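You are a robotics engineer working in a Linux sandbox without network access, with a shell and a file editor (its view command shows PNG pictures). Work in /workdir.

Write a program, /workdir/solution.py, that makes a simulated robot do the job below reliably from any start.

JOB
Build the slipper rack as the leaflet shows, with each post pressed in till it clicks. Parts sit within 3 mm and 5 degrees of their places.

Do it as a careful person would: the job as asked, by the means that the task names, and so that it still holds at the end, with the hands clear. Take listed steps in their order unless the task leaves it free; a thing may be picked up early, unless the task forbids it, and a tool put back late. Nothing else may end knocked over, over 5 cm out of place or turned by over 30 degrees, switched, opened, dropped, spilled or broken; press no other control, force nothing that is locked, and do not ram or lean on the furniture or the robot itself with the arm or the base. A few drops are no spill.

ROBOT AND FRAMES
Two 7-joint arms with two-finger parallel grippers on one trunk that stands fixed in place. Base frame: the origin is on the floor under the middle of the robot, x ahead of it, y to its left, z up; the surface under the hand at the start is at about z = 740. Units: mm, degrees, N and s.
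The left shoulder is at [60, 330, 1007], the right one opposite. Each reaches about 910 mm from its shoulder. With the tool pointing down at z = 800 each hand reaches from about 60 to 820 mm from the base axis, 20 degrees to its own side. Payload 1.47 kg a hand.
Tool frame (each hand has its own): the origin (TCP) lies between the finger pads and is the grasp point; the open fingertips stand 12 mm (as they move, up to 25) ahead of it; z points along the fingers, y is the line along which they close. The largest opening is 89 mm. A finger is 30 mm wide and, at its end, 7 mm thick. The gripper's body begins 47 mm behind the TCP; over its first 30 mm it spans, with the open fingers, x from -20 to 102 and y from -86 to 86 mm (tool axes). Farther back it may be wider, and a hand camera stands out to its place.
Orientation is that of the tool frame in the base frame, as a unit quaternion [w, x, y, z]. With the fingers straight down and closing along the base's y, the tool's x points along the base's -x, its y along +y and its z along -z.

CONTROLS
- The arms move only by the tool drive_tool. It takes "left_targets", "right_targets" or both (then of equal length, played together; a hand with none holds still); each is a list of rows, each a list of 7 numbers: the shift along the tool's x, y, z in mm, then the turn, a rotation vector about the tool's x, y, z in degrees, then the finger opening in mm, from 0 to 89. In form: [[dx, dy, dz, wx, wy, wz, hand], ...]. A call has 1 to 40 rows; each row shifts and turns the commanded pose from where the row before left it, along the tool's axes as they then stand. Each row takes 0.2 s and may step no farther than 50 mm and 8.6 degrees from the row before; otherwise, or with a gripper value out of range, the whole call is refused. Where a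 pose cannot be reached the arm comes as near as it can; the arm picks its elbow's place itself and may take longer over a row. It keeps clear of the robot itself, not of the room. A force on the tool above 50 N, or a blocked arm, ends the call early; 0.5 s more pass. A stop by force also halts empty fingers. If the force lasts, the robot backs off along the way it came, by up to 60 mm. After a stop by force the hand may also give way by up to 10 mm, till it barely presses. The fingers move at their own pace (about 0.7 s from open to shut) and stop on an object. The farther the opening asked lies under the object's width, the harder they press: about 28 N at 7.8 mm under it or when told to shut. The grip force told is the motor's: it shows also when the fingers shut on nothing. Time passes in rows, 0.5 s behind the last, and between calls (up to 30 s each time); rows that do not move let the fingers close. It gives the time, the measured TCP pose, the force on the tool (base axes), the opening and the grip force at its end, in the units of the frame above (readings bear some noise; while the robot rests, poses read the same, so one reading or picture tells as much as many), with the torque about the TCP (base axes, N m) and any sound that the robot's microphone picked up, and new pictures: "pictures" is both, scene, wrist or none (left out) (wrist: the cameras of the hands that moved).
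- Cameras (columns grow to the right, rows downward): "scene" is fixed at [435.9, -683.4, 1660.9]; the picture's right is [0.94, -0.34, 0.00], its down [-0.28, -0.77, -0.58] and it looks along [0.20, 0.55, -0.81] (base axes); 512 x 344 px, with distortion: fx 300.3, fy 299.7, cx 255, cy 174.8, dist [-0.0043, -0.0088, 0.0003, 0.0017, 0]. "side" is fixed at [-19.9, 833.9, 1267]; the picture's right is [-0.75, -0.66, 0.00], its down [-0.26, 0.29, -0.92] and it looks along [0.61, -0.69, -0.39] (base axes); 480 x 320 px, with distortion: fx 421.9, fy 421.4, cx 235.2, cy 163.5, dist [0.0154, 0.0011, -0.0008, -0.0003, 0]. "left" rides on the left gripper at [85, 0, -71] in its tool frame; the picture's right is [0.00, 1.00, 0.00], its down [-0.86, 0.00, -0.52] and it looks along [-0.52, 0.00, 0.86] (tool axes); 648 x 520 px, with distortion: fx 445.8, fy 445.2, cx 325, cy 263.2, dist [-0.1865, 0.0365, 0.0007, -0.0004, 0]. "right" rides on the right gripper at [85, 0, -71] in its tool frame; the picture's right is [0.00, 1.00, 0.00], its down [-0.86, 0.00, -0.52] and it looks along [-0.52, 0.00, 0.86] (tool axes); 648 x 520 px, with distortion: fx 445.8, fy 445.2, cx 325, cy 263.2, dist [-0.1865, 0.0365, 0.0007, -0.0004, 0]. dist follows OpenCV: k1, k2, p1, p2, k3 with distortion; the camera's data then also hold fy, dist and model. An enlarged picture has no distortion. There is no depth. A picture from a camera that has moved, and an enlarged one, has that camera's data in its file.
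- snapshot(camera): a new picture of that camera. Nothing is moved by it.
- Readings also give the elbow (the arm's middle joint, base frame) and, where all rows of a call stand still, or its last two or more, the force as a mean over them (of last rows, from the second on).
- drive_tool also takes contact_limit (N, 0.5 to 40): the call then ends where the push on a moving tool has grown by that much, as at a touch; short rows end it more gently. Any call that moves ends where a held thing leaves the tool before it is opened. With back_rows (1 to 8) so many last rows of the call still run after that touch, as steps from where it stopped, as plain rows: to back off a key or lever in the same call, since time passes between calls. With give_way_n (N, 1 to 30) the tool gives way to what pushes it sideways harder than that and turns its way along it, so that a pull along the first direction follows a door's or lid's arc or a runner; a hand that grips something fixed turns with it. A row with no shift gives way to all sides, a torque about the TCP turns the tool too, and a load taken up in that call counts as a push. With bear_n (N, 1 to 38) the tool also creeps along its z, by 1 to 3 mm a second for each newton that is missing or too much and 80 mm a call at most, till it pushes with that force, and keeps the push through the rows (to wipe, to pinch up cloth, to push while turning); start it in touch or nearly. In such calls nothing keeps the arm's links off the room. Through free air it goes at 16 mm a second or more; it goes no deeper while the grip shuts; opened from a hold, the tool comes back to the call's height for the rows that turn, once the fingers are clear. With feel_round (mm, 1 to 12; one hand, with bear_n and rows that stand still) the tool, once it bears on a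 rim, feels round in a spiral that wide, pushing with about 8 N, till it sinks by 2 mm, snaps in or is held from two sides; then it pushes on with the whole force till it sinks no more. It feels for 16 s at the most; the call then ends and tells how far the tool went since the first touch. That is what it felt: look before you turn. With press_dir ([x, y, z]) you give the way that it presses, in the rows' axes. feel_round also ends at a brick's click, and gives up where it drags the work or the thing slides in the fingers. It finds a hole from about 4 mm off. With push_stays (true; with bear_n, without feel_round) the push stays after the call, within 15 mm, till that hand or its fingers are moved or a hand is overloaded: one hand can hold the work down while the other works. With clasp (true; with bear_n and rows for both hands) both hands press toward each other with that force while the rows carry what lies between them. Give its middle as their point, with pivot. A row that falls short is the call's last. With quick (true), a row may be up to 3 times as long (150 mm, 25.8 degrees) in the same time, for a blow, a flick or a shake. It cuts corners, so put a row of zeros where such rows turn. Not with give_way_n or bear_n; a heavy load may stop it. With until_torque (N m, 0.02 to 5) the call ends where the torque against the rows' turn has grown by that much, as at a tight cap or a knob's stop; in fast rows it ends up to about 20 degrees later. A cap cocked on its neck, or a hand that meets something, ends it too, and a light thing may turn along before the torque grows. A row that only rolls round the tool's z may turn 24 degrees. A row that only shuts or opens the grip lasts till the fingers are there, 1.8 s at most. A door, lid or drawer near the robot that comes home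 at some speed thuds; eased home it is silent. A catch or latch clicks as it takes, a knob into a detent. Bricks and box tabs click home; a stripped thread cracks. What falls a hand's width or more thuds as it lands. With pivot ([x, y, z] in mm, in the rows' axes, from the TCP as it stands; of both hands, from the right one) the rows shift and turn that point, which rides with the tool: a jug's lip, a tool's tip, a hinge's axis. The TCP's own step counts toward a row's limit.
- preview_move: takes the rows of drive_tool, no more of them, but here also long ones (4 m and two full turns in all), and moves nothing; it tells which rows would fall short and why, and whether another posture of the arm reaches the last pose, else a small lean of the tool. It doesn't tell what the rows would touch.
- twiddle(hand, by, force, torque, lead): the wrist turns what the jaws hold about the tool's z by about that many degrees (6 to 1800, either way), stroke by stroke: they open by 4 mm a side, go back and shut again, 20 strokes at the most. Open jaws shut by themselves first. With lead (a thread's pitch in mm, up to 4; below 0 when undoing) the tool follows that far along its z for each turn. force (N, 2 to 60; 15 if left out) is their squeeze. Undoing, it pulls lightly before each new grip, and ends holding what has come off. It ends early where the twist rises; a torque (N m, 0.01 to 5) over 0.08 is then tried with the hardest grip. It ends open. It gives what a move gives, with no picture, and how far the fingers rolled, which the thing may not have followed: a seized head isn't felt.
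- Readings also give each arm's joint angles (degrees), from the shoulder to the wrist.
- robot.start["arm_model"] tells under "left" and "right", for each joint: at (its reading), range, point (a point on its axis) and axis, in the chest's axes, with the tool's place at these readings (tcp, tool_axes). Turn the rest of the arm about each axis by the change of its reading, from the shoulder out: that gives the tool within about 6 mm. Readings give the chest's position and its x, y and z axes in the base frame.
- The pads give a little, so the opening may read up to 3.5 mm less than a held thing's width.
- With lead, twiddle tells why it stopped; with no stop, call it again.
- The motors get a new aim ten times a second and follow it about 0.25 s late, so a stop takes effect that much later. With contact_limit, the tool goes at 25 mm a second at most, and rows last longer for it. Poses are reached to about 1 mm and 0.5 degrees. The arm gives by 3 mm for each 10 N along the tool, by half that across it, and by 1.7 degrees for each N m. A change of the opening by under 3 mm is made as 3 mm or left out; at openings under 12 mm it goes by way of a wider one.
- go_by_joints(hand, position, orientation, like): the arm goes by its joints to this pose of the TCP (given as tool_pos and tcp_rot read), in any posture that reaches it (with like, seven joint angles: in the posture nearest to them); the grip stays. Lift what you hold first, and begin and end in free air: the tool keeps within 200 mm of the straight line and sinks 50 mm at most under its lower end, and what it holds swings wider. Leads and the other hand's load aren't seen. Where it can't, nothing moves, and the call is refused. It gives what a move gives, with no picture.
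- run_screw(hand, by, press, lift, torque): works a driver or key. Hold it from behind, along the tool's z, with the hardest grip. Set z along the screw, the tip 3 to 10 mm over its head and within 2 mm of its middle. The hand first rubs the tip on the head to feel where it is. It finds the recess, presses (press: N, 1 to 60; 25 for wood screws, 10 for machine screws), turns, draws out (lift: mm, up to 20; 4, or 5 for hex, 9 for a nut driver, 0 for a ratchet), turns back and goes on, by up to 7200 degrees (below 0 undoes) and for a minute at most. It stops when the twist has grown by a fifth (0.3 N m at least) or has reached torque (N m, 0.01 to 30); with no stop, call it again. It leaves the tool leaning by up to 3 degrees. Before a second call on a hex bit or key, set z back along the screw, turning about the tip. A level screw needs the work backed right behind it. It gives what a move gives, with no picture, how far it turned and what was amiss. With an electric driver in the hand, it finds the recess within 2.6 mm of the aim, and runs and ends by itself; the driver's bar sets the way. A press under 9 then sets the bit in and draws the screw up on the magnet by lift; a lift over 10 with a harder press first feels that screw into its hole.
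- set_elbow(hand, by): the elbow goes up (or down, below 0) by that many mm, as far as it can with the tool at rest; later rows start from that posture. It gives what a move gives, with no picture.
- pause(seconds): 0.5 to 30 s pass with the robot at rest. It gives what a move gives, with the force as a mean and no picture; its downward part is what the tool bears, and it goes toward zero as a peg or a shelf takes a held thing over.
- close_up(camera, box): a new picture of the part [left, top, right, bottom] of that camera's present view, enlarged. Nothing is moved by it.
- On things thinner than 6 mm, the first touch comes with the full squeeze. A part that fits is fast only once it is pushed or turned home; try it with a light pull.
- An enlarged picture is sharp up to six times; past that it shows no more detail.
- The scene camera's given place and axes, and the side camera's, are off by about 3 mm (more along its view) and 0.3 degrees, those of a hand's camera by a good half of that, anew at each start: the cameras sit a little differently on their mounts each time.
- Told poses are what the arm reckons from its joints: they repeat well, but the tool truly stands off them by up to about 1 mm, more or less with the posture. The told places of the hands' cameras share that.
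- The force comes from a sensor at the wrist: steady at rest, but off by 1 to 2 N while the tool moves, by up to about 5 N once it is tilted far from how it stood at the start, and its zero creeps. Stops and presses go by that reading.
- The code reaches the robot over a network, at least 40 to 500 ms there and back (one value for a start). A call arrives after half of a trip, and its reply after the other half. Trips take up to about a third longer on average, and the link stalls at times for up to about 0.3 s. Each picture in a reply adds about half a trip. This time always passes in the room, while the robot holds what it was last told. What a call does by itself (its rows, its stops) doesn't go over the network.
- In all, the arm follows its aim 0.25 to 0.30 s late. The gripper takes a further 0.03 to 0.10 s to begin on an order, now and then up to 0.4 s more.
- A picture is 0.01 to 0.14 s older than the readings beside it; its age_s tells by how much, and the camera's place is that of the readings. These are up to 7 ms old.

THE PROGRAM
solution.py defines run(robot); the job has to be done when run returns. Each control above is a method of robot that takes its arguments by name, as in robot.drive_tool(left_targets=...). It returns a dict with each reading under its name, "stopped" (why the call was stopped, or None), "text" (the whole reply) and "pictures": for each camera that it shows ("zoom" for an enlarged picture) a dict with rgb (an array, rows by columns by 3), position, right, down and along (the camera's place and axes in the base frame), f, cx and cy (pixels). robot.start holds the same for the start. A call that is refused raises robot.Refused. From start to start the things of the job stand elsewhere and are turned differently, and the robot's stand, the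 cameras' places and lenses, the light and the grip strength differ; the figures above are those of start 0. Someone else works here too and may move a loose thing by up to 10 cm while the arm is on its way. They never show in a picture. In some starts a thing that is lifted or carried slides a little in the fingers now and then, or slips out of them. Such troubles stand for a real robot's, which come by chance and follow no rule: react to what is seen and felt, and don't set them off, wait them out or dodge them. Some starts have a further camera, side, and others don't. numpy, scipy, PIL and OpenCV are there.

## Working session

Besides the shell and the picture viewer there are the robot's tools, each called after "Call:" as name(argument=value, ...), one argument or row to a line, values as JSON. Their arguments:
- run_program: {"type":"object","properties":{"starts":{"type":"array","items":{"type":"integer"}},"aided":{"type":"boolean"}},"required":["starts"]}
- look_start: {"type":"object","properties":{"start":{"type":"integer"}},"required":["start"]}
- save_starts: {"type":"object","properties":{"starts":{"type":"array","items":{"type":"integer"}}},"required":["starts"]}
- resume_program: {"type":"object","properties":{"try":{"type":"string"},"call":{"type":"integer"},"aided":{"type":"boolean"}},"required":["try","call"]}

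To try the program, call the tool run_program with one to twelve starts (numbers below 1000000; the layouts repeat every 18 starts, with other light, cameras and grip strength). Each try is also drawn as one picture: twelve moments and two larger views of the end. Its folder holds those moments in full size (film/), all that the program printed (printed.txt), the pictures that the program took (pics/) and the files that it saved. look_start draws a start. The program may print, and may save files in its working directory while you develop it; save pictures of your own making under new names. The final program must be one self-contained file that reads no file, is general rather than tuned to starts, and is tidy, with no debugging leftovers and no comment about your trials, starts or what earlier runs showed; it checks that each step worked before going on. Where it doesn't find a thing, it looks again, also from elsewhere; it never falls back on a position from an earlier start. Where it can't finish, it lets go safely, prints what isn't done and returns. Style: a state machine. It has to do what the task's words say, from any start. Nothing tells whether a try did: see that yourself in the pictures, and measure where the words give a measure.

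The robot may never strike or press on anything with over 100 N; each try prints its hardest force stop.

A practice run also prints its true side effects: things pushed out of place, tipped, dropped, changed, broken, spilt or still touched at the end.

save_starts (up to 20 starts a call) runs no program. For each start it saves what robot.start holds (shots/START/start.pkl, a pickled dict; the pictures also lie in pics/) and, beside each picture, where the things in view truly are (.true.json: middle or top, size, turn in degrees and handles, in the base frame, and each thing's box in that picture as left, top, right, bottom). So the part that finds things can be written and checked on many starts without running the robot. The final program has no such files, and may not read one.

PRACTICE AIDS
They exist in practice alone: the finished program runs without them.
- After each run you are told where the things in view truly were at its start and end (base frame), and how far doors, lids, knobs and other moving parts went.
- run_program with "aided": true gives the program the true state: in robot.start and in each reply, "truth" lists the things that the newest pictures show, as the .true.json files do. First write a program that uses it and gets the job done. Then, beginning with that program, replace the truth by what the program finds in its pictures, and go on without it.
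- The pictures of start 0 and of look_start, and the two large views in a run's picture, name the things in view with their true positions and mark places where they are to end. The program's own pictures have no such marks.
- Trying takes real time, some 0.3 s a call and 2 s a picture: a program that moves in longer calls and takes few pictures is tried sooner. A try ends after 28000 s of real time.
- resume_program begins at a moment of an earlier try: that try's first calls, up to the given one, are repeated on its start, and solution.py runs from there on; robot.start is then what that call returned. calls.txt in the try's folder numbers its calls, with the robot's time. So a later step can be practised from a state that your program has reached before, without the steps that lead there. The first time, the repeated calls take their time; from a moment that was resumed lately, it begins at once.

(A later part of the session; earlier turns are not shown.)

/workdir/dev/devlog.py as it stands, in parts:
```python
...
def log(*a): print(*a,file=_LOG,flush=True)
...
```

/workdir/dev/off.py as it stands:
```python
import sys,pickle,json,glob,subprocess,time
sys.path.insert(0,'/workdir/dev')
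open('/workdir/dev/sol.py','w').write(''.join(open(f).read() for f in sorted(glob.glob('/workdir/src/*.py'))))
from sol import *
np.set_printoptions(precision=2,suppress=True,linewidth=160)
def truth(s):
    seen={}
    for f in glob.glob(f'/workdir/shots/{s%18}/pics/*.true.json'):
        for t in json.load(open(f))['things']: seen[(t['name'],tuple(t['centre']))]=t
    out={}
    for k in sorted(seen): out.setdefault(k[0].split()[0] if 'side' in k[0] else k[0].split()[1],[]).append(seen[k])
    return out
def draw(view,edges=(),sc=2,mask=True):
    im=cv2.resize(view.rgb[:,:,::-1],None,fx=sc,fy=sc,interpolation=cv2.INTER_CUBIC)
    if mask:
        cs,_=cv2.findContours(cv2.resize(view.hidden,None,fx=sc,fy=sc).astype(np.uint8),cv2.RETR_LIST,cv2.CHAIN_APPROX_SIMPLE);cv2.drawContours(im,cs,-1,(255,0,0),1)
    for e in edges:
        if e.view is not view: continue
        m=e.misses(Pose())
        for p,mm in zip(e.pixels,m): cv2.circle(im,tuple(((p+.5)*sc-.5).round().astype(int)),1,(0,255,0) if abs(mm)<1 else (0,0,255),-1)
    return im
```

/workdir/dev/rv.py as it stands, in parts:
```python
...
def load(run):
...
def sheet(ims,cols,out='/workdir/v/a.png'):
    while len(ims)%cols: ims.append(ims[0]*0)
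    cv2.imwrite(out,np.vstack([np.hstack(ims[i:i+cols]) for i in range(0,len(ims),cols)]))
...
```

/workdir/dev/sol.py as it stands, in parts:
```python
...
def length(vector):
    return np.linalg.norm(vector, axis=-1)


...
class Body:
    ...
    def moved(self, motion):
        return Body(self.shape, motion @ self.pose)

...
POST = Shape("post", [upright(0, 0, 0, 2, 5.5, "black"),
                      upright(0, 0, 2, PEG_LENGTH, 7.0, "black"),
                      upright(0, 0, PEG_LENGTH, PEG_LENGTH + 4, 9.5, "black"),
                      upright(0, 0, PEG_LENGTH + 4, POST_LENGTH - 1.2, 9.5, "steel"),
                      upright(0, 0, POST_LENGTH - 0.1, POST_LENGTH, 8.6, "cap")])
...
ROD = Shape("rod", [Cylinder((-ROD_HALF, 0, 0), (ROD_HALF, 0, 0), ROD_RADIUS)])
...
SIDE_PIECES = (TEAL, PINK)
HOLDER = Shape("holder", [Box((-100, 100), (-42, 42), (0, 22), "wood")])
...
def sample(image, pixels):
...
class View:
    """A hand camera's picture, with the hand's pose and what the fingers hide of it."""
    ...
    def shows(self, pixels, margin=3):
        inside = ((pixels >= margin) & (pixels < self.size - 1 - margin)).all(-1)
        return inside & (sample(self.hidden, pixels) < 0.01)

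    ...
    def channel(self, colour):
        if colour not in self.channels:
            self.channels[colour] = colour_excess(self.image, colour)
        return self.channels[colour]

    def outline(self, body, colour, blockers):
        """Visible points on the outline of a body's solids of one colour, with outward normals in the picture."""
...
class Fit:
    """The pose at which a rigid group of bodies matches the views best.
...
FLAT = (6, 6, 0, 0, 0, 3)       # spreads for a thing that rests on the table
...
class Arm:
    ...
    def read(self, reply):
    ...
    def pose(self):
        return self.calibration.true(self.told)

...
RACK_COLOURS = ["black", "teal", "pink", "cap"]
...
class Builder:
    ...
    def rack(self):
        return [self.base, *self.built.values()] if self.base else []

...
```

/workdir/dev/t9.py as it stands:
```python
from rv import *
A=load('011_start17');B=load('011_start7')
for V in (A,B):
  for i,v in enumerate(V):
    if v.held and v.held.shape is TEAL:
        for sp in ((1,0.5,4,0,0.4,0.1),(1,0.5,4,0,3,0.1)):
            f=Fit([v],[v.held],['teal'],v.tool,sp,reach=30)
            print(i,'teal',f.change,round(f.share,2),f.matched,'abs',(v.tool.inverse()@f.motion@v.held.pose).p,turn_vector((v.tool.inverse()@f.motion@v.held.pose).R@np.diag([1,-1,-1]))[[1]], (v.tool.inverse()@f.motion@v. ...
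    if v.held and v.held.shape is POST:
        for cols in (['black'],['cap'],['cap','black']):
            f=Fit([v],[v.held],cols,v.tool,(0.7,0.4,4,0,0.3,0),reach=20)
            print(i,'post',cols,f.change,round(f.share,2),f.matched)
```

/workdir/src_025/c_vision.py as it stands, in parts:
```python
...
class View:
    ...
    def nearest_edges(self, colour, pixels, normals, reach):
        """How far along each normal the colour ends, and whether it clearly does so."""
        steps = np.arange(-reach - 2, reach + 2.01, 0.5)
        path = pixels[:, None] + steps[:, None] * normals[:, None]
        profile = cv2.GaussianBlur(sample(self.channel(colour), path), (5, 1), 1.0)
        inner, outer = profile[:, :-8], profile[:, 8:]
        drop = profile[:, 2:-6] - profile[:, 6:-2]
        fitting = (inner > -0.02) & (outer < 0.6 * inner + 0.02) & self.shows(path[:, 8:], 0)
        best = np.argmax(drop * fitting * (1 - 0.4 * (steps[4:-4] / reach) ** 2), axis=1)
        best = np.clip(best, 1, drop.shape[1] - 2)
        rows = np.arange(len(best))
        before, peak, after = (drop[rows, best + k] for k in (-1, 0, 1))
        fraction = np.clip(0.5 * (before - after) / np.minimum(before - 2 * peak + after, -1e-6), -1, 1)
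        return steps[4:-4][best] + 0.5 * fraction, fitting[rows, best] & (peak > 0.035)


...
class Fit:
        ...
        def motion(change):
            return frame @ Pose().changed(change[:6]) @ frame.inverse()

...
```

```bash
cd /workdir
grep -v '#' runs/028_start12/log.txt | cut -c1-170 | sed -n 1,110p
```

```text
> survey t 0 call 0
   fit v[2] base black [ 1.1  1.3  0.   0.   0.   0.2 -0.4] share 0.95 n 249 [636.8 161.3 740. ] h81.2 l0.0
   fit v[4] holder wood [-0.3 -3.1  0.   0.   0.   0.2 -0.7] share 0.71 n 145 [695.1 447.7 740. ] h90.2 l0.0
   fit v[1] rods steel [ 2.7  0.8  0.   0.   0.  -0.1  0.1] share 0.74 n 490 [ 576.7 -193.2  740. ] h-0.1 l0.0
   fit v[2] teal teal [ 3.  -2.5  0.   0.   0.   0.1 -0.2] share 0.87 n 205 [431.8 198.6 740. ] h48.1 l0.0
   fit v[3] teal teal [-1.  -0.5  0.   0.   0.  -1.2 -0.4] share 1.00 n 231 [606.4 544.9 740. ] h82.8 l0.0
   fit v[3] pink pink [-1.   0.3  0.   0.   0.   0.4 -0. ] share 0.97 n 201 [475.  537.6 740. ] h177.4 l0.0
   fit v[4] pink pink [-0.6 -0.5  0.   0.   0.  -0.6 -0.4] share 0.97 n 201 [844.7 423.7 740. ] h116.4 l0.0
   presence p1.00 p1.00 p1.00 p1.00 p1.00 p1.00 p1.00 p1.00 r1.00 r1.00 r1.00 r1.00 r1.00 r1.00
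> arrange t 49.9 call 16
> locate t 49.9 call 16 teal [431.8 198.6 740. ] -> [660. 660. 740.]
   fit v[5] teal teal [ 2.6  0.3  0.   0.   0.   2.1 -0.5] share 0.32 n 160 [430.3 196.5 740. ] h-129.8 l0.0
> recover t 62.8 call 18 the teal is not where it was
> withdraw t 62.8 call 18
> survey t 65.2 call 19
   fit v[8] base black [ 1.4  1.6  0.   0.   0.   0.2 -0.4] share 0.93 n 247 [636.7 161.6 740. ] h81.2 l0.0
   fit v[10] holder wood [-0.  -0.8  0.   0.   0.  -0.  -0.3] share 0.64 n 125 [694.8 448.  740. ] h90.0 l0.0
   fit v[6] rods steel [ 1.3  0.1  0.   0.   0.   0.  -0. ] share 0.82 n 515 [ 577.3 -191.9  740. ] h0.0 l0.0
   fit v[9] teal teal [-0.9  0.2  0.   0.   0.   1.8 -0.3] share 0.92 n 190 [605.7 545.1 740. ] h82.8 l0.0
   fit v[8] teal teal [ 4.4 -0.6  0.   0.   0.   0.1 -0.2] share 0.99 n 327 [431.4 198.8 740. ] h48.1 l0.0
   fit v[10] pink pink [-0.3 -0.8  0.   0.   0.  -0.7 -0.6] share 0.93 n 201 [844.8 424.1 740. ] h116.3 l0.0
   fit v[9] pink pink [ 0.6  0.7  0.   0.   0.   0.3 -0.5] share 0.96 n 220 [475.4 537.3 740. ] h177.3 l0.0
   presence p1.00 p1.00 p1.00 p1.00 p1.00 p1.00 p1.00 p1.00 r1.00 r1.00 r1.00 r1.00 r1.00 r1.00
> tidy t 107.2 call 35
   fit v[11, 12] teal teal [ 0.2  0.  -2.1  0.   0.1  0.2 -0.1] share 0.85 n 554 [432.1 198.2 754.8] h48.2 l0.1
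   fit v[11, 12] teal teal [  0.    1.7 -11.    0.    0.    0.2  -0.1] share 0.73 n 527 [430.7 199.2 754.1] h48.2 l0.0
   fit v[11, 12] teal teal [-5.3 -1.8  1.5  0.  -0.3  0.2 -0.2] share 0.41 n 298 [429.8 192.8 754.1] h48.2 l0.3
   fit v[11, 12] teal teal [-5.1  1.8 -1.1  0.   0.5  0.2 -2.1] share 0.45 n 319 [427.3 195.4 753.2] h48.2 l0.5
   stray teal mid [430.9 199.3 754.8] axis [-6.7 -7.5  0. ] roll 0 notch 0.33
> arrange t 124.1 call 40
> locate t 124.1 call 40 teal [431.5 198.7 740. ] -> [660. 660. 740.]
   fit v[13] teal teal [ 2.7  2.7  0.   0.   0.  -0.  -0.1] share 0.54 n 269 [431.7 195.  740. ] h-131.9 l0.0
> recover t 134.2 call 43 the teal does not stand upright
> withdraw t 134.2 call 43
> survey t 136.6 call 44
   fit v[16] base black [-1.1  1.3  0.   0.   0.   0.2 -0.4] share 0.95 n 236 [636.5 161.1 740. ] h81.2 l0.0
   fit v[17] holder wood [-0.4 -0.2  0.   0.   0.   0.2 -0.5] share 0.76 n 156 [694.2 447.6 740. ] h90.2 l0.0
   fit v[15] rods steel [ 2.3 -0.2  0.   0.   0.  -0.  -0. ] share 0.79 n 522 [ 576.3 -192.2  740. ] h-0.0 l0.0
   fit v[17] teal teal [-5.2 -0.4  0.   0.   0.  -1.3 -0.4] share 0.96 n 244 [605.8 544.7 740. ] h82.7 l0.0
   fit v[16] teal teal [ 1.6 -0.7  0.   0.   0.   0.2 -0.2] share 0.83 n 178 [431.6 198.7 740. ] h48.2 l0.0
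   fit v[17] pink pink [-0.9  0.7  0.   0.   0.   0.5 -0.2] share 0.89 n 189 [474.9 537.3 740. ] h177.5 l0.0
   fit v[18] pink pink [-0.6 -0.2  0.   0.   0.  -0.6 -0.3] share 0.97 n 218 [844.4 423.5 740. ] h116.4 l0.0
   presence p1.00 p1.00 p1.00 p1.00 p1.00 p1.00 p1.00 p1.00 r1.00 r1.00 r1.00 r1.00 r0.99 r1.00
> tidy t 174.6 call 57
   fit v[19, 20] teal teal [ 0.2 -0.1 -1.8  0.  -0.   0.2 -0.1] share 0.85 n 555 [432.3 198.1 755.1] h48.2 l0.0
   fit v[19, 20] teal teal [  0.2   1.6 -10.6   0.    0.1   0.2  -0.1] share 0.73 n 529 [431.  199.2 754.5] h48.2 l0.1
   fit v[19, 20] teal teal [-5.6 -1.9  1.8  0.  -0.2  0.2 -0.3] share 0.41 n 300 [429.6 192.6 754.5] h48.2 l0.2
   fit v[19, 20] teal teal [-4.6  1.6 -0.2  0.   0.4  0.2 -2.3] share 0.55 n 383 [427.7 195.7 754.1] h48.2 l0.4
   stray teal mid [431.  199.2 755.1] axis [-6.7 -7.5 -0. ] roll 0 notch 0.36
> arrange t 190.3 call 61
> locate t 190.3 call 61 teal [431.6 198.6 740. ] -> [660. 660. 740.]
   fit v[21] teal teal [ 2.5  0.2  0.   0.   0.   2.  -0.5] share 0.30 n 151 [430.1 196.6 740. ] h-129.8 l0.0
> recover t 200.6 call 64 the teal is not where it was
> withdraw t 200.6 call 64
> survey t 203.2 call 65
   fit v[24] base black [-1.   1.4  0.   0.   0.   0.2 -0.4] share 0.95 n 248 [636.5 161.2 740. ] h81.2 l0.0
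   fit v[26] holder wood [-0.6 -3.   0.   0.   0.   0.1 -0.7] share 0.70 n 143 [695.  447.4 740. ] h90.1 l0.0
   fit v[23] rods steel [ 2.3  0.9  0.   0.   0.  -0.1 -0. ] share 0.80 n 533 [ 576.3 -193.1  740. ] h-0.1 l0.0
   fit v[24] teal teal [ 2.5 -2.1  0.   0.   0.   0.  -0.3] share 0.90 n 212 [431.3 198.5 740. ] h48.0 l0.0
   fit v[25] teal teal [-1.1 -0.5  0.   0.   0.  -1.3 -0.4] share 0.98 n 227 [606.4 544.8 740. ] h82.7 l0.0
   fit v[25] pink pink [-1.1  0.3  0.   0.   0.   0.4 -0.1] share 0.97 n 201 [475.1 537.7 740. ] h177.4 l0.0
   fit v[26] pink pink [ 2.2  0.2  0.   0.   0.  -0.6 -0.4] share 0.94 n 195 [844.8 423.8 740. ] h116.4 l0.0
   presence p1.00 p1.00 p1.00 p1.00 p1.00 p1.00 p1.00 p1.00 r1.00 r1.00 r1.00 r1.00 r1.00 r1.00
> tidy t 242.1 call 79
   fit v[27, 28] teal teal [ 0.2 -0.2 -2.4  0.   0.2  0.2 -0.1] share 0.84 n 550 [432.3 198.  754.5] h48.2 l0.2
   fit v[27, 28] teal teal [  0.5   1.5 -11.4   0.   -0.1   0.2  -0. ] share 0.73 n 525 [431.2 199.4 753.7] h48.2 l0.1
   fit v[27, 28] teal teal [-5.8 -2.   1.1  0.  -0.   0.2 -0.2] share 0.41 n 298 [429.6 192.4 753.7] h48.2 l0.0
   fit v[27, 28] teal teal [ 8.5  1.1 -5.2  0.  -0.2  0.2 -1.2] share 0.37 n 253 [436.9 205.1 749.1] h48.2 l0.2
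   stray teal mid [431.1 199.1 754.5] axis [-6.7 -7.5  0. ] roll 0 notch 0.32
> arrange t 259.2 call 84
> locate t 259.2 call 84 teal [431.6 198.5 740. ] -> [660. 660. 740.]
   fit v[29] teal teal [ 2.5  0.4  0.   0.   0.   1.9 -0.4] share 0.30 n 150 [430.2 196.4 740. ] h-129.9 l0.0
> recover t 267.8 call 86 the teal is not where it was
> withdraw t 267.8 call 86
> survey t 270.2 call 87
   fit v[32] base black [ 1.4  1.6  0.   0.   0.   0.2 -0.5] share 0.91 n 243 [636.6 161.6 740. ] h81.2 l0.0
   fit v[34] holder wood [-0.1 -1.4  0.   0.   0.   0.  -0.3] share 0.72 n 139 [695.4 447.9 740. ] h90.0 l0.0
   fit v[30] rods steel [ 0.9  0.2  0.   0.   0.   0.  -0. ] share 0.84 n 526 [ 576.9 -191.8  740. ] h0.0 l0.0
   fit v[33] teal teal [ 1.1  0.4  0.   0.   0.   1.7 -0.2] share 0.90 n 184 [605.8 545.2 740. ] h82.7 l0.0
   fit v[32] teal teal [ 4.3 -0.7  0.   0.   0.   0.2 -0.1] share 0.99 n 317 [431.4 198.7 740. ] h48.2 l0.0
   fit v[33] pink pink [ 0.4  0.5  0.   0.   0.   0.4 -0.4] share 0.86 n 196 [475.6 537.5 740. ] h177.4 l0.0
   fit v[34] pink pink [-0.7 -0.8  0.   0.   0.  -0.6 -0.6] share 0.91 n 198 [845.  423.8 740. ] h116.4 l0.0
   presence p1.00 p1.00 p1.00 p1.00 p1.00 p1.00 p1.00 p1.00 r1.00 r1.00 r1.00 r1.00 r1.00 r1.00
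> tidy t 309.7 call 101
   fit v[35, 36] teal teal [ 0.4 -0.2 -2.4  0.   0.1  0.2 -0.1] share 0.87 n 567 [432.4 198.2 754.5] h48.2 l0.1
   fit v[35, 36] teal teal [  0.4   1.5 -11.4   0.    0.    0.2  -0. ] share 0.73 n 530 [431.2 199.3 753.6] h48.2 l0.0
   fit v[35, 36] teal teal [-5.9 -1.9  1.   0.  -0.1  0.2 -0.4] share 0.42 n 307 [429.4 192.3 753.6] h48.2 l0.1
   fit v[35, 36] teal teal [ 8.4  1.1 -5.   0.  -0.2  0.2 -1.2] share 0.36 n 249 [436.8 205.  749.3] h48.2 l0.2
   stray teal mid [431.2 199.3 754.5] axis [-6.7 -7.5  0. ] roll 0 notch 0.33
> arrange t 325.1 call 105
> locate t 325.1 call 105 teal [431.8 198.7 740. ] -> [660. 660. 740.]
   fit v[37] teal teal [ 2.9  2.2  0.   0.   0.  -0.1 -0.1] share 0.54 n 269 [431.5 195.1 740. ] h-131.9 l0.0
> recover t 335.1 call 108 the teal does not stand upright
> withdraw t 335.1 call 108
> survey t 337.6 call 109
   fit v[40] base black [-0.9  1.2  0.   0.   0.   0.2 -0.4] share 0.95 n 237 [636.7 161.3 740. ] h81.2 l0.0
   fit v[41] holder wood [-0.3 -0.2  0.   0.   0.   0.1 -0.5] share 0.77 n 157 [694.2 447.7 740. ] h90.1 l0.0
   fit v[39] rods steel [ 2.3 -0.2  0.   0.   0.   0.   0. ] share 0.79 n 522 [ 576.3 -192.2  740. ] h0.0 l0.0
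   fit v[41] teal teal [-5.2 -0.3  0.   0.   0.  -1.4 -0.4] share 0.93 n 241 [605.8 544.8 740. ] h82.6 l0.0
   fit v[40] teal teal [ 1.9 -0.7  0.   0.   0.   0.2 -0.2] share 0.83 n 179 [431.8 198.9 740. ] h48.2 l0.0
   fit v[41] pink pink [-0.8  0.6  0.   0.   0.   0.6 -0.3] share 0.89 n 188 [474.8 537.4 740. ] h177.6 l0.0
   fit v[42] pink pink [-0.6 -0.2  0.   0.   0.  -0.6 -0.3] share 0.98 n 219 [844.4 423.6 740. ] h116.4 l0.0
   presence p1.00 p1.00 p1.00 p1.00 p1.00 p1.00 p1.00 p1.00 r1.00 r1.00 r1.00 r1.00 r1.00 r1.00
> tidy t 376.6 call 123
   fit v[43, 44] teal teal [ 0.3 -0.  -1.9  0.   0.1  0.2 -0.1] share 0.84 n 548 [432.2 198.2 755.1] h48.2 l0.1
   fit v[43, 44] teal teal [  0.6   1.7 -10.6   0.   -0.1   0.2  -0.1] share 0.73 n 529 [431.1 199.6 754.4] h48.2 l0.1
   fit v[43, 44] teal teal [-7.  -1.7  1.7  0.  -0.1  0.2 -0.5] share 0.42 n 307 [428.5 191.7 754.4] h48.2 l0.1
   fit v[43, 44] teal teal [-6.4  1.3 -3.9  0.   0.4  0.2 -1.4] share 0.37 n 255 [426.7 194.1 750.4] h48.2 l0.4
   stray teal mid [431.  199.3 755.1] axis [-6.7 -7.5  0. ] roll 0 notch 0.33
> arrange t 393.5 call 128
```

```bash
cd /workdir; cat dev/rv.py; python dev/rv.py 2 1 028_start12:5,13
```

```text
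from off import *
SH={s.name:s for s in(BASE,POST,ROD,TEAL,PINK,HOLDER,CRADLE)}
def load(run):
    out=[];usual={}
    for d in pickle.load(open(f'/workdir/runs/{run}/views.pkl','rb')):
        if d.get('usual') is not None: usual[d['side']]=d['usual']
        c=Calibration();c.mount=Pose(d['cal'][0],d['cal'][1]);c.tilt=d['cal'][2]
        v=View(d['pic'],c,d['opening'],usual.get(d['side']));usual.setdefault(d['side'],d.get('usual') if d.get('usual') is not None else v.table_colour);v.state=d['state'];v.side=d['side'];v.truth=d.get('truth');v.cal=c
        v.bodies=[Body(SH[n],Pose(p,R)) for n,p,R,_,_ in d['bodies']]
        v.rack=[b for b,x in zip(v.bodies,d['bodies']) if x[3]];v.part=next((b for b,x in zip(v.bodies,d['bodies']) if x[4]),None)
        v.held=d['held'] and Body(SH[d['held'][0]],v.tool@Pose(*d['held'][1:]));out.append(v)
    return out
def overlay(v,sc=1):
    im=draw(v,(),sc,False).copy();bs=[b for b in v.bodies if not(v.held and b is v.part)]+([v.held] if v.held else [])
    for b in bs:
        for c in b.shape.colours-{None}:
            for p in v.outline(b,c,bs)[1]: im[tuple(((p[::-1]+.5)*sc-.5).round().astype(int))]=(0,255,255) if b is v.held or b is v.part else (255,0,0)
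    return im
def sheet(ims,cols,out='/workdir/v/a.png'):
    while len(ims)%cols: ims.append(ims[0]*0)
    cv2.imwrite(out,np.vstack([np.hstack(ims[i:i+cols]) for i in range(0,len(ims),cols)]))
if __name__=='__main__':
    # rv.py cols scale run:idx ...
    ims=[];cache={}
    for a in sys.argv[3:]:
        r,ix=a.split(':')
        if r not in cache: cache[r]=load(r)
        for i in ix.split(','):
            v=cache[r][int(i)];im=overlay(v,float(sys.argv[2]));cv2.putText(im,f'{r} {i} {v.state}',(3,14),0,.5,(0,255,255),1);ims.append(im)
    sheet(ims,int(sys.argv[1]))
```

View /workdir/v/a.png

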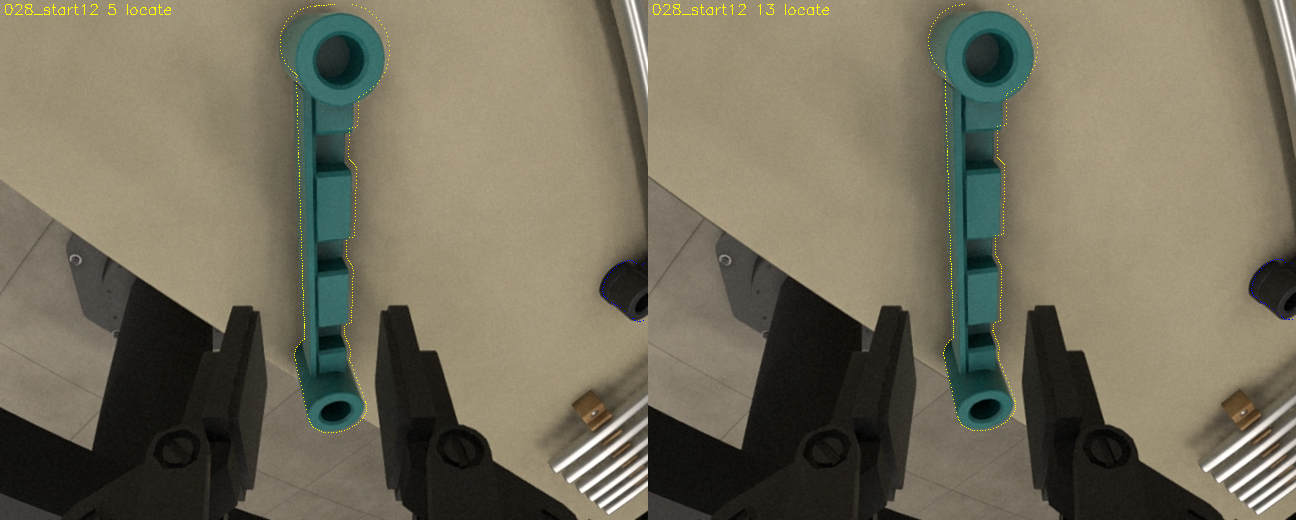

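```bash
cd /workdir; cat > dev/t7.py <<'E'
from rv import *
V=load('028_start12');ims=[]
for i in (5,13):
    v=V[i];print(v.table_colour)
    fit=Fit([v],[v.part],['teal'],v.part.pose,FLAT,[b for b in v.bodies if b is not v.part],22)
    print(fit.change,fit.share,[ (len(e.points),e.expected) for e in fit.edges])
    ch=np.clip(v.channel('teal')*300+128,0,255).astype(np.uint8);im=cv2.cvtColor(cv2.resize(ch,None,fx=2,fy=2),cv2.COLOR_GRAY2BGR)
    for p in v.outline(v.part.moved(fit.motion),'teal',[])[1]: im[tuple(((p[::-1]+.5)*2).astype(int))]=(0,255,255)
    for e in fit.edges:
        for p in e.pixels: cv2.circle(im,tuple(((p+.5)*2).astype(int)),1,(0,0,255),-1)
    ims.append(im[:900,450:850])
sheet(ims,2)
E
python dev/t7.py
```

```text
[157.36 145.52 118.4 ]
[ 2.57  0.27  0.    0.    0.    2.11 -0.5 ] 0.3193612774451098 [(394, 501)]
[157.2  145.4  118.28]
[ 2.66  2.65  0.    0.    0.   -0.04 -0.08] 0.5423387096774194 [(318, 496)]
```

View /workdir/v/a.png

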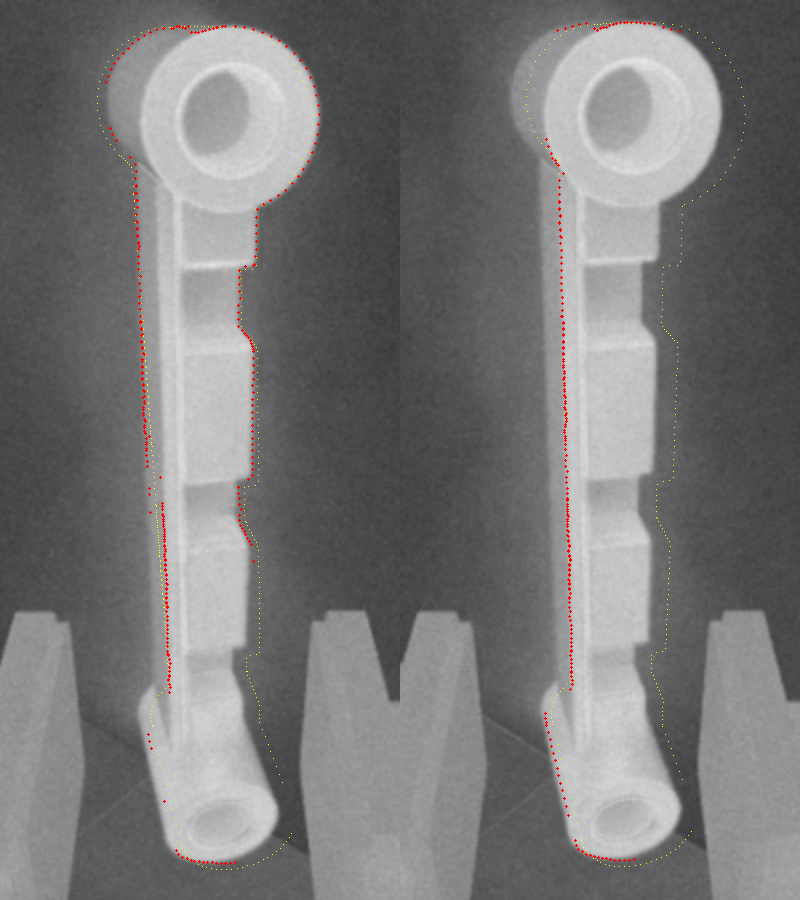

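```bash
cd /workdir; cat > dev/t8.py <<'E'
from rv import *
import glob,sol
orig=View.nearest_edges
def soft(self, colour, pixels, normals, reach):
    steps = np.arange(-reach - 2, reach + 2.01, 0.5)
    path = pixels[:, None] + steps[:, None] * normals[:, None]
    profile = cv2.GaussianBlur(sample(self.channel(colour), path), (5, 1), 1.0)
    inner, outer = profile[:, :-8], profile[:, 8:]
    drop = profile[:, 2:-6] - profile[:, 6:-2]
    fitting = (inner > -0.02) & (outer < 0.6 * inner + 0.02) & self.shows(path[:, 8:], 0)
    best = np.argmax(drop * fitting * (1 - 0.4 * (steps[4:-4] / reach) ** 2)/(1+np.maximum(outer,0)/0.06), axis=1)
    best = np.clip(best, 1, drop.shape[1] - 2)
    rows = np.arange(len(best))
    before, peak, after = (drop[rows, best + k] for k in (-1, 0, 1))
    fraction = np.clip(0.5 * (before - after) / np.minimum(before - 2 * peak + after, -1e-6), -1, 1)
    return steps[4:-4][best] + 0.5 * fraction, fitting[rows, best] & (peak > 0.035)
out={}
for r in sorted(glob.glob('runs/02[08]_*')):
    r=r[5:]
    for i,v in enumerate(load(r)):
        if v.state!='locate' or v.held: continue
        part=v.part
        if part.shape not in SIDE_PIECES and not(part.shape is POST and i%3==0): continue
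        group=[part] if part.shape is not POST else [b for b in v.bodies if b.shape in(HOLDER,POST) and b not in v.rack]
        col=[part.shape.name] if part.shape is not POST else ['wood','cap'];sp=FLAT if part.shape is not POST else (3,3,0,0,0,.3)
        res=[]
        for f,reach in((orig,22),(orig,6),(soft,22)):
            View.nearest_edges=f
            res.append(Fit([v],group,col,part.pose,sp,[b for b in v.bodies if b not in group],reach))
        out.setdefault(part.shape.name,[]).append([f.share for f in res])
        d=[length(f.pose.p-res[0].pose.p) for f in res[1:]]
        if min(f.share for f in res)<.6 or max(d)>.8: print(r,i,part.shape.name,*['%.2f'%f.share for f in res],np.round(d,1),flush=True)
for k,x in out.items(): print(k,len(x),np.mean(x,0).round(2),np.min(x,0).round(2))
E
time python dev/t8.py
```

```text
028_start1 54 post 0.58 0.59 0.58 [0. 0.]
028_start12 5 teal 0.32 0.79 0.79 [1.7 1.7]
028_start12 13 teal 0.54 0.79 0.79 [3.8 3.8]
028_start12 21 teal 0.30 0.80 0.79 [1.8 1.8]
028_start12 29 teal 0.30 0.79 0.79 [1.7 1.7]
028_start12 37 teal 0.54 0.80 0.80 [3.7 3.7]
028_start12 45 teal 0.54 0.79 0.80 [4.4 4.4]
028_start12 53 teal 0.55 0.79 0.80 [3.8 3.8]
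028_start12 61 teal 0.54 0.80 0.80 [4.8 4.8]
028_start12 69 teal 0.32 0.80 0.80 [1.7 1.7]
028_start6 41 teal 0.03 0.01 0.03 [9.7 0.2]
teal 54 [0.79 0.85 0.85] [0.03 0.01 0.03]
pink 35 [0.88 0.88 0.88] [0.79 0.81 0.79]
post 26 [0.74 0.74 0.74] [0.58 0.59 0.58]
real	1m9.259s
user	1m2.325s
sys	0m2.695s
```

```bash
cd /workdir; python - <<'E'
f='src/c_vision.py';s=open(f).read()
a='''        best = np.argmax(drop * fitting * (1 - 0.4 * (steps[4:-4] / reach) ** 2), axis=1)
        best = np.clip(best, 1, drop.shape[1] - 2)
'''
b='''        worth = drop * fitting * (1 - 0.4 * (steps[4:-4] / reach) ** 2) / (1 + np.maximum(outer, 0) / 0.06)
        best = np.clip(worth.argmax(1), 1, drop.shape[1] - 2)
'''
assert a in s;open(f,'w').write(s.replace(a,b))
s=open('dev/t8.py').read()
s=s[:s.index('out={}')]+'''out={}
for r in sorted(glob.glob('runs/028_*'))+['runs/020_start49','runs/020_start50','runs/020_start61']:
    r=r[5:]
    for i,v in enumerate(load(r)):
        if v.state!='align' or i%2: continue
        res=[];res2=[]
        for f,reach in((orig,14),(soft,14)):
            View.nearest_edges=f
            res.append(Fit([v],v.rack,RACK_COLOURS,v.rack[0].pose,(3,3,0,0,0,.3),[v.held],reach))
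            if v.held.shape is not ROD: res2.append(Fit([v],[v.held],["cap", "black"] if v.held.shape is POST else [v.held.shape.name],v.tool,(0.8, 0.5, 4, 0.15, .3, 0.1),reach=30))
        for k,x in(('rack',res),('held',res2)):
            if not x: continue
            out.setdefault(k,[]).append([f.share for f in x]);d=length(x[1].motion@v.held.pose.p-x[0].motion@v.held.pose.p)
            if d>.4: print(r,i,k,v.held.shape.name,*['%.2f'%f.share for f in x],round(d,1),flush=True)
for k,x in out.items(): print(k,len(x),np.mean(x,0).round(2),np.min(x,0).round(2))
'''
open('dev/t9.py','w').write(s)
E
time python dev/t9.py
```

```text
rack 48 [0.86 0.86] [0.68 0.68]
held 36 [0.76 0.76] [0.39 0.39]
real	0m40.983s
user	0m39.173s
sys	0m1.246s
```

```bash
cd /workdir; cat > dev/ev.sh <<'E'
# ev.sh run : events of a run
grep -E 'DROP|recover|stray|eye raised|> (tidy|turn_over|put_back|give_up|report)|Trace|Error' runs/$1/log.txt | cut -c1-150
E
for s in 1 2 6; do echo == $s; sh dev/ev.sh 028_start$s | head -34; done
```

```text
== 1
   DROP post in grasp
> recover t 311.6 call 119 the post slipped out of the fingers
> recover t 376.3 call 145 the fingers missed the post
> tidy t 412.2 call 160
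   stray post mid [698.7 366.4 773.8] axis [-2.  -9.8  0.6] roll 0 notch -0.10
> tidy t 477.6 call 187
   stray post mid [698.4 366.5 775.2] axis [-2.  -9.8  0.7] roll 0 notch -0.11
> tidy t 543.4 call 216
   stray post mid [698.9 366.4 773.5] axis [-2.1 -9.8  0.5] roll 0 notch -0.10
> tidy t 606.4 call 244
   stray post mid [698.9 366.4 773.1] axis [-2.1 -9.8  0.4] roll 0 notch -0.02
> tidy t 672.6 call 275
   stray post mid [698.9 366.4 772.8] axis [-2.1 -9.8  0.4] roll 0 notch -0.03
> tidy t 740.3 call 305
   stray post mid [698.8 366.5 772.8] axis [-2.1 -9.8  0.4] roll 0 notch -0.03
> tidy t 808.3 call 332
   stray post mid [698.8 366.3 773.3] axis [-2.1 -9.8  0.4] roll 0 notch -0.02
> tidy t 881.3 call 360
   stray post mid [698.9 366.2 773.4] axis [-2.1 -9.8  0.3] roll 0 notch 0.02
> tidy t 957.9 call 390
   stray post mid [698.9 366.3 772.5] axis [-2.1 -9.8  0.4] roll 0 notch -0.02
> tidy t 1026.9 call 418
   stray post mid [698.9 366.2 772.8] axis [-2.1 -9.8  0.3] roll 0 notch 0.00
> tidy t 1089.8 call 443
   stray post mid [698.9 366.3 772.6] axis [-2.1 -9.8  0.4] roll 0 notch -0.04
> tidy t 1154.7 call 471
   stray post mid [698.5 366.3 774. ] axis [-2.  -9.8  0.6] roll 0 notch -0.10
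> recover t 1163.2 call 475 no post can be taken to its place
> recover t 1233.5 call 502 the fingers missed the post
> tidy t 1269.6 call 517
   stray post mid [698.3 366.1 774.1] axis [-2.  -9.8  0.6] roll 0 notch -0.00
> recover t 1281.8 call 521 no post can be taken to its place
> recover t 1352.6 call 549 the fingers missed the post
> recover t 1414.5 call 573 the fingers missed the post
== 2
> recover t 433.0 call 190 the teal slipped out of the fingers
> tidy t 469.9 call 206
   stray teal mid [596.7 625.7 756.4] axis [ 9.  -4.4  0. ] roll 0 notch 0.29
   DROP rod in align
> recover t 570.4 call 248 the rod slipped out of the fingers
> tidy t 607.2 call 265
   stray rod mid [543.6 -60.4 764. ] axis [ 8.8  4.7 -0.9] roll 0 notch 0.14
> recover t 639.6 call 275 the fingers met something on the way to the rod
> tidy t 674.8 call 290
   stray rod mid [544.1 -60.4 764.1] axis [ 8.8  4.7 -0.9] roll 0 notch 0.20
> recover t 710.3 call 303 the fingers missed the rod
> tidy t 745.7 call 318
   stray rod mid [543.8 -60.3 764.2] axis [ 8.8  4.7 -1. ] roll 0 notch 0.17
> recover t 779.1 call 329 the fingers met something on the way to the rod
> tidy t 814.6 call 344
   stray rod mid [543.7 -60.4 763.8] axis [ 8.8  4.7 -0.9] roll 0 notch 0.17
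> recover t 845.4 call 353 the right hand has no free way
> put_back t 847.5 call 354
> recover t 853.5 call 356 something is under the rod
> put_back t 855.1 call 357
> recover t 861.0 call 359 something is under the rod
> give_up t 861.0 call 359
> report t 870.4 call 363
== 6
> recover t 454.6 call 205 the teal is not where it was
> tidy t 491.3 call 221
   stray teal mid [470.3 445.9 757. ] axis [ 1.1 -9.9  0. ] roll 0 notch 0.32
   DROP rod in align
> recover t 676.6 call 307 the rod slipped out of the fingers
> tidy t 712.0 call 323
   stray rod mid [ 514.  -256.1  766.3] axis [ 7.6  6.4 -1.1] roll 0 notch 0.06
> tidy t 751.0 call 339
   stray rod mid [ 574.8 -323.3  766.4] axis [10.  0. -0.] roll 0 notch -0.00
   DROP post in align
> recover t 838.8 call 376 the post slipped out of the fingers
> tidy t 873.2 call 391
   stray post mid [559.9 -26.4 754. ] axis [-4.  -9.2  0.5] roll 0 notch -0.03
> tidy t 920.4 call 406
   stray post mid [545.1 546.4 754.8] axis [8.5 5.2 0.7] roll -1 notch -0.09
> recover t 953.6 call 419 the rack is not where it was
> put_back t 955.4 call 420
> tidy t 1002.8 call 441
   stray post mid [541.3 547.8 754. ] axis [8.3 5.6 0.6] roll -1 notch -0.03
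> recover t 1035.4 call 453 the rack is not where it was
> put_back t 1037.2 call 454
> tidy t 1085.7 call 476
   stray post mid [537.6 548.5 753.8] axis [8.  6.  0.5] roll 0 notch -0.02
> recover t 1117.7 call 487 the rack is not where it was
> put_back t 1119.6 call 488
> tidy t 1165.0 call 507
   stray post mid [534.2 549.4 753.7] axis [7.7 6.3 0.5] roll -2 notch -0.02
> recover t 1194.0 call 518 the post slipped out of the fingers
> tidy t 1226.7 call 533
   stray post mid [585.5 443.1 753.6] axis [8.2 5.7 0.7] roll -1 notch -0.05
> give_up t 1239.5 call 538
> report t 1245.4 call 539
```

```bash
cd /workdir; grep -v '#' runs/028_start6/log.txt | sed -n '/tidy t 920/,/recover t 953/p' | cut -c1-160;  grep -v '#' runs/028_start2/log.txt | sed -n '/tidy t 607/,/recover t 639/p' | cut -c1-160; grep -v '#' runs/028_start7/log.txt | grep -E 'DROP|stray|recover' | head -14 | cut -c1-160; grep -v '#' runs/028_start7/log.txt | grep  'fit v\[.*,' | tail -1; grep -v '#' runs/028_start1/log.txt | sed -n '/DROP/,/stray/p' | cut -c1-160 | grep -v 'fit.*\(teal\|pink\|base\)'; grep -E 'DROP|stray|recover' runs/028_start12/log.txt | tail -12
```

```text
> tidy t 920.4 call 406
   fit v[81, 82] post black+steel [ 2.2  1.5  5.3  0.  -4.1  1.2 -0.9] share 0.57 n 130 [545.1 546.4 754.8] h31.2 l4.1
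   fit v[81, 82] post black+steel [ 2.9 -0.   4.6  0.   0.1 -1.8  0. ] share 0.43 n 102 [546.5 545.4 754.1] h28.2 l0.1
   stray post mid [545.1 546.4 754.8] axis [8.5 5.2 0.7] roll -1 notch -0.09
> grasp t 933.8 call 412
> align t 945.3 call 416
   fit v[83] post cap+black [ 2.4  0.7 -1.2 -0.  -1.2  0.  -0.7] share 0.48 n 41 [ 570.1 -117.   967.9] h-70.0 l84.9
   fit v[83] base black+teal+pink+cap [0. 0. 0. 0. 0. 0. 0.] share 0.00 n 0 [ 542.6 -141.3  866. ] h90.1 l0.0
> recover t 953.6 call 419 the rack is not where it was
> tidy t 607.2 call 265
   fit v[56, 57] rod steel [ 6.7  0.7 12.   0.   5.1  1.3 -1. ] share 0.91 n 195 [543.6 -60.4 764. ] h28.3 l5.1
   stray rod mid [543.6 -60.4 764. ] axis [ 8.8  4.7 -0.9] roll 0 notch 0.14
> grasp t 626.1 call 272
> recover t 639.6 call 275 the fingers met something on the way to the rod
> recover t 248.9 call 99 the post slipped out of the fingers
   stray post mid [552.9 296.8 752.2] axis [-9.7 -2.3  0.4] roll 1 notch -0.02
   stray post mid [553.  296.6 751.7] axis [-9.7 -2.3  0.4] roll 1 notch -0.05
> recover t 457.9 call 195 the teal slipped out of the fingers
   stray teal mid [484.7 327.7 757.6] axis [ 4.3 -9.   0. ] roll 0 notch 0.35
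   stray pink mid [564.3 405.4 762.2] axis [ -0.8 -10.    0. ] roll 0 notch 0.44
   DROP pink in grasp
> recover t 530.5 call 225 the pink slipped out of the fingers
   stray pink mid [561.1 400.5 754.8] axis [-2.4 -9.7 -0. ] roll 0 notch 0.43
   DROP teal in align
> recover t 606.8 call 256 the teal slipped out of the fingers
   stray teal mid [514.  103.9 766.9] axis [-9.9  1.1  0. ] roll 90 notch 0.03
   stray teal mid [513.6 104.7 764.6] axis [-9.9  1.2 -0.1] roll 90 notch 0.01
   stray teal mid [514.1 103.9 767.2] axis [-9.9  1.2 -0. ] roll 90 notch 0.01
   fit v[147, 148] teal teal [-1.3  1.3 12.5  0.   0.1 -0.6  1.9] share 0.58 n 426 [515.1 102.6 766.8] h173.4 l0.1
   DROP post in grasp
> recover t 311.6 call 119 the post slipped out of the fingers
> withdraw t 311.6 call 119
> survey t 313.3 call 120
   presence p1.00 p1.00 p1.00 p1.00 p1.00 p1.00 p0.00 p0.79 r1.00 r1.00 r1.00 r1.00 r1.00 r1.00
> choose t 350.6 call 136
> find_rack t 350.6 call 136
> locate t 359.6 call 138 post [669.9 420.6 743. ] -> [-150.   75.    9.]
   fit v[35] holder wood+cap [-0.5 -0.7  0.   0.   0.  -0.3 -0.2] share 0.65 n 297 [670.6 420.2 743. ] h89.8 l0.0
> grasp t 366.4 call 140
> recover t 376.3 call 145 the fingers missed the post
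> withdraw t 376.3 call 145
> survey t 378.1 call 146
   presence p1.00 p1.00 p1.00 p1.00 p1.00 p1.00 p0.00 p0.00 r1.00 r1.00 r1.00 r1.00 r1.00 r1.00
> tidy t 412.2 call 160
   fit v[41, 42] post steel+black [-1.3 -1.3  9.9  0.  -0.3 -0.2  0.9] share 0.67 n 109 [699.  366.5 773.9] h77.8 l0.3
   fit v[41, 42] post steel+black [-1.4 -1.   9.8  0.   3.5  0.2  0.4] share 0.65 n 115 [698.7 366.4 773.8] h78.2 l3.5
   stray post mid [698.7 366.4 773.8] axis [-2.  -9.8  0.6] roll 0 notch -0.10
> recover t 1329.4 call 451 the teal slipped out of the fingers
   stray teal mid [572.  386.3 757.1] axis [ 5.4 -8.4  0. ] roll 0 notch 0.35
   stray post mid [620.2 457.  754.3] axis [5.6 8.3 0.5] roll 0 notch 0.08
   stray post mid [499.3 681.1 752.8] axis [7.7 6.3 0.4] roll 0 notch 0.04
   stray post mid [498.7 681.3 753. ] axis [7.7 6.3 0.5] roll 0 notch 0.02
   stray post mid [499.4 681.6 753.4] axis [7.7 6.4 0.4] roll 0 notch 0.01
   stray post mid [500.  678.6 753.4] axis [7.7 6.4 0.4] roll 0 notch -0.00
   stray post mid [501.3 680.3 753.3] axis [7.6 6.4 0.4] roll -1 notch -0.01
> recover t 1581.6 call 547 the fingers missed the post
> recover t 1637.7 call 567 it is not clear how the post lies
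   stray post mid [428.  676.9 753.3] axis [8.1 5.8 0.5] roll -1 notch -0.09
   stray post mid [501.2 683.5 753. ] axis [7.7 6.3 0.5] roll 0 notch 0.02
```

```bash
cd /workdir; for s in 1 2 4 6 7 12; do echo == $s; grep -B2 'recover.*slipped' runs/028_start$s/log.txt | grep -v '^--' | cut -c1-200 | grep -A1 -E 'left the|slipped|DROP' | grep -v '^--'| grep -v 'J .*[0-9] $'; done
```

```text
== 1
> recover t 311.6 call 119 the post slipped out of the fingers
== 2
    #190 l n29 [600.6 607.8 930.3] h151.6 l0.1 F [ 0.4 -0.2  0.7] w 0.0 J -11 30 -21 84 11 68 118 ['heard: thud', 'stopped in row 5 (left hand): the held thing left the tool; the commanded pose is now
> recover t 433.0 call 190 the teal slipped out of the fingers
> recover t 570.4 call 248 the rod slipped out of the fingers
== 4
> recover t 389.6 call 172 the teal slipped out of the fingers
> recover t 462.0 call 201 the teal slipped out of the fingers
    #229 l n16 [617.2 375.  902.6] h73.7 l0.3 F [-0.5 -0.7 -0.5] w 0.0 J -8 20 4 102 -2 58 71 ['heard: thud', 'stopped in row 5 (left hand): the held thing left the tool; the commanded pose is now the
> recover t 535.5 call 230 the pink slipped out of the fingers
== 6
> recover t 676.6 call 307 the rod slipped out of the fingers
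    #375 l n16 [ 579.8    8.9 1023.7] h-23.9 l9.3 F [ 0.1 -0.6 -0.4] w 0.0 J 30 19 3 85 -3 66 10 ['heard: thud']
> recover t 838.8 call 376 the post slipped out of the fingers
> align t 1191.6 call 517
    #518 l n28 [540.8 452.1 965.5] h23.5 l12.5 F [-0.6 -0.2 -0.4] w 0.0 J 32 8 -54 112 21 65 -8 ['heard: thud', 'stopped in row 9 (left hand): the held thing left the tool; the commanded pose is now t
> recover t 1194.0 call 518 the post slipped out of the fingers
== 7
    #99 l n28 [630.3 275.8 994.3] h16.0 l0.5 F [ 0.3 -0.1  0.4] w 0.0 J 15 19 -12 88 4 72 19 ['heard: thud, thud', 'stopped in row 10 (left hand): the held thing left the tool; the commanded pose is n
> recover t 248.9 call 99 the post slipped out of the fingers
> align t 455.2 call 194
    #195 l n21 [490.5 283.5 930.9] h-54.5 l0.3 F [0.7 0.4 0.3] w 0.0 J 22 -5 -16 129 -2 56 -46 ['heard: thud', 'stopped in row 10 (left hand): the held thing left the tool; the commanded pose is now t
> recover t 457.9 call 195 the teal slipped out of the fingers
> recover t 530.5 call 225 the pink slipped out of the fingers
    #255 l n16 [512.1  15.4 929.6] h-6.1 l0.4 F [ 0.3 -0.2  0.4] w 0.0 J 40 17 -6 102 2 61 28 ['heard: thud']
> recover t 606.8 call 256 the teal slipped out of the fingers
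== 12
    #393 l n20 [507.1 384.  992.9] h18.9 l0.4 F [1.2 0.2 1.4] w 0.0 J 34 -6 -40 118 -4 67 15 ['heard: thud', 'stopped in row 12 (left hand): the held thing left the tool; the commanded pose is now the
> recover t 1174.5 call 393 the post slipped out of the fingers
    #450 l n13 [548.6 338.6 929.3] h-57.2 l0.3 F [1.5 0.3 1.3] w 0.0 J -6 6 5 117 -1 58 -58 ['heard: thud']
> recover t 1329.4 call 451 the teal slipped out of the fingers
```

```bash
cd /workdir; python dev/rv.py 3 0.66 028_start6:83 028_start2:56,57 028_start7:147,148 028_start1:41
```

```text
(no output)
```

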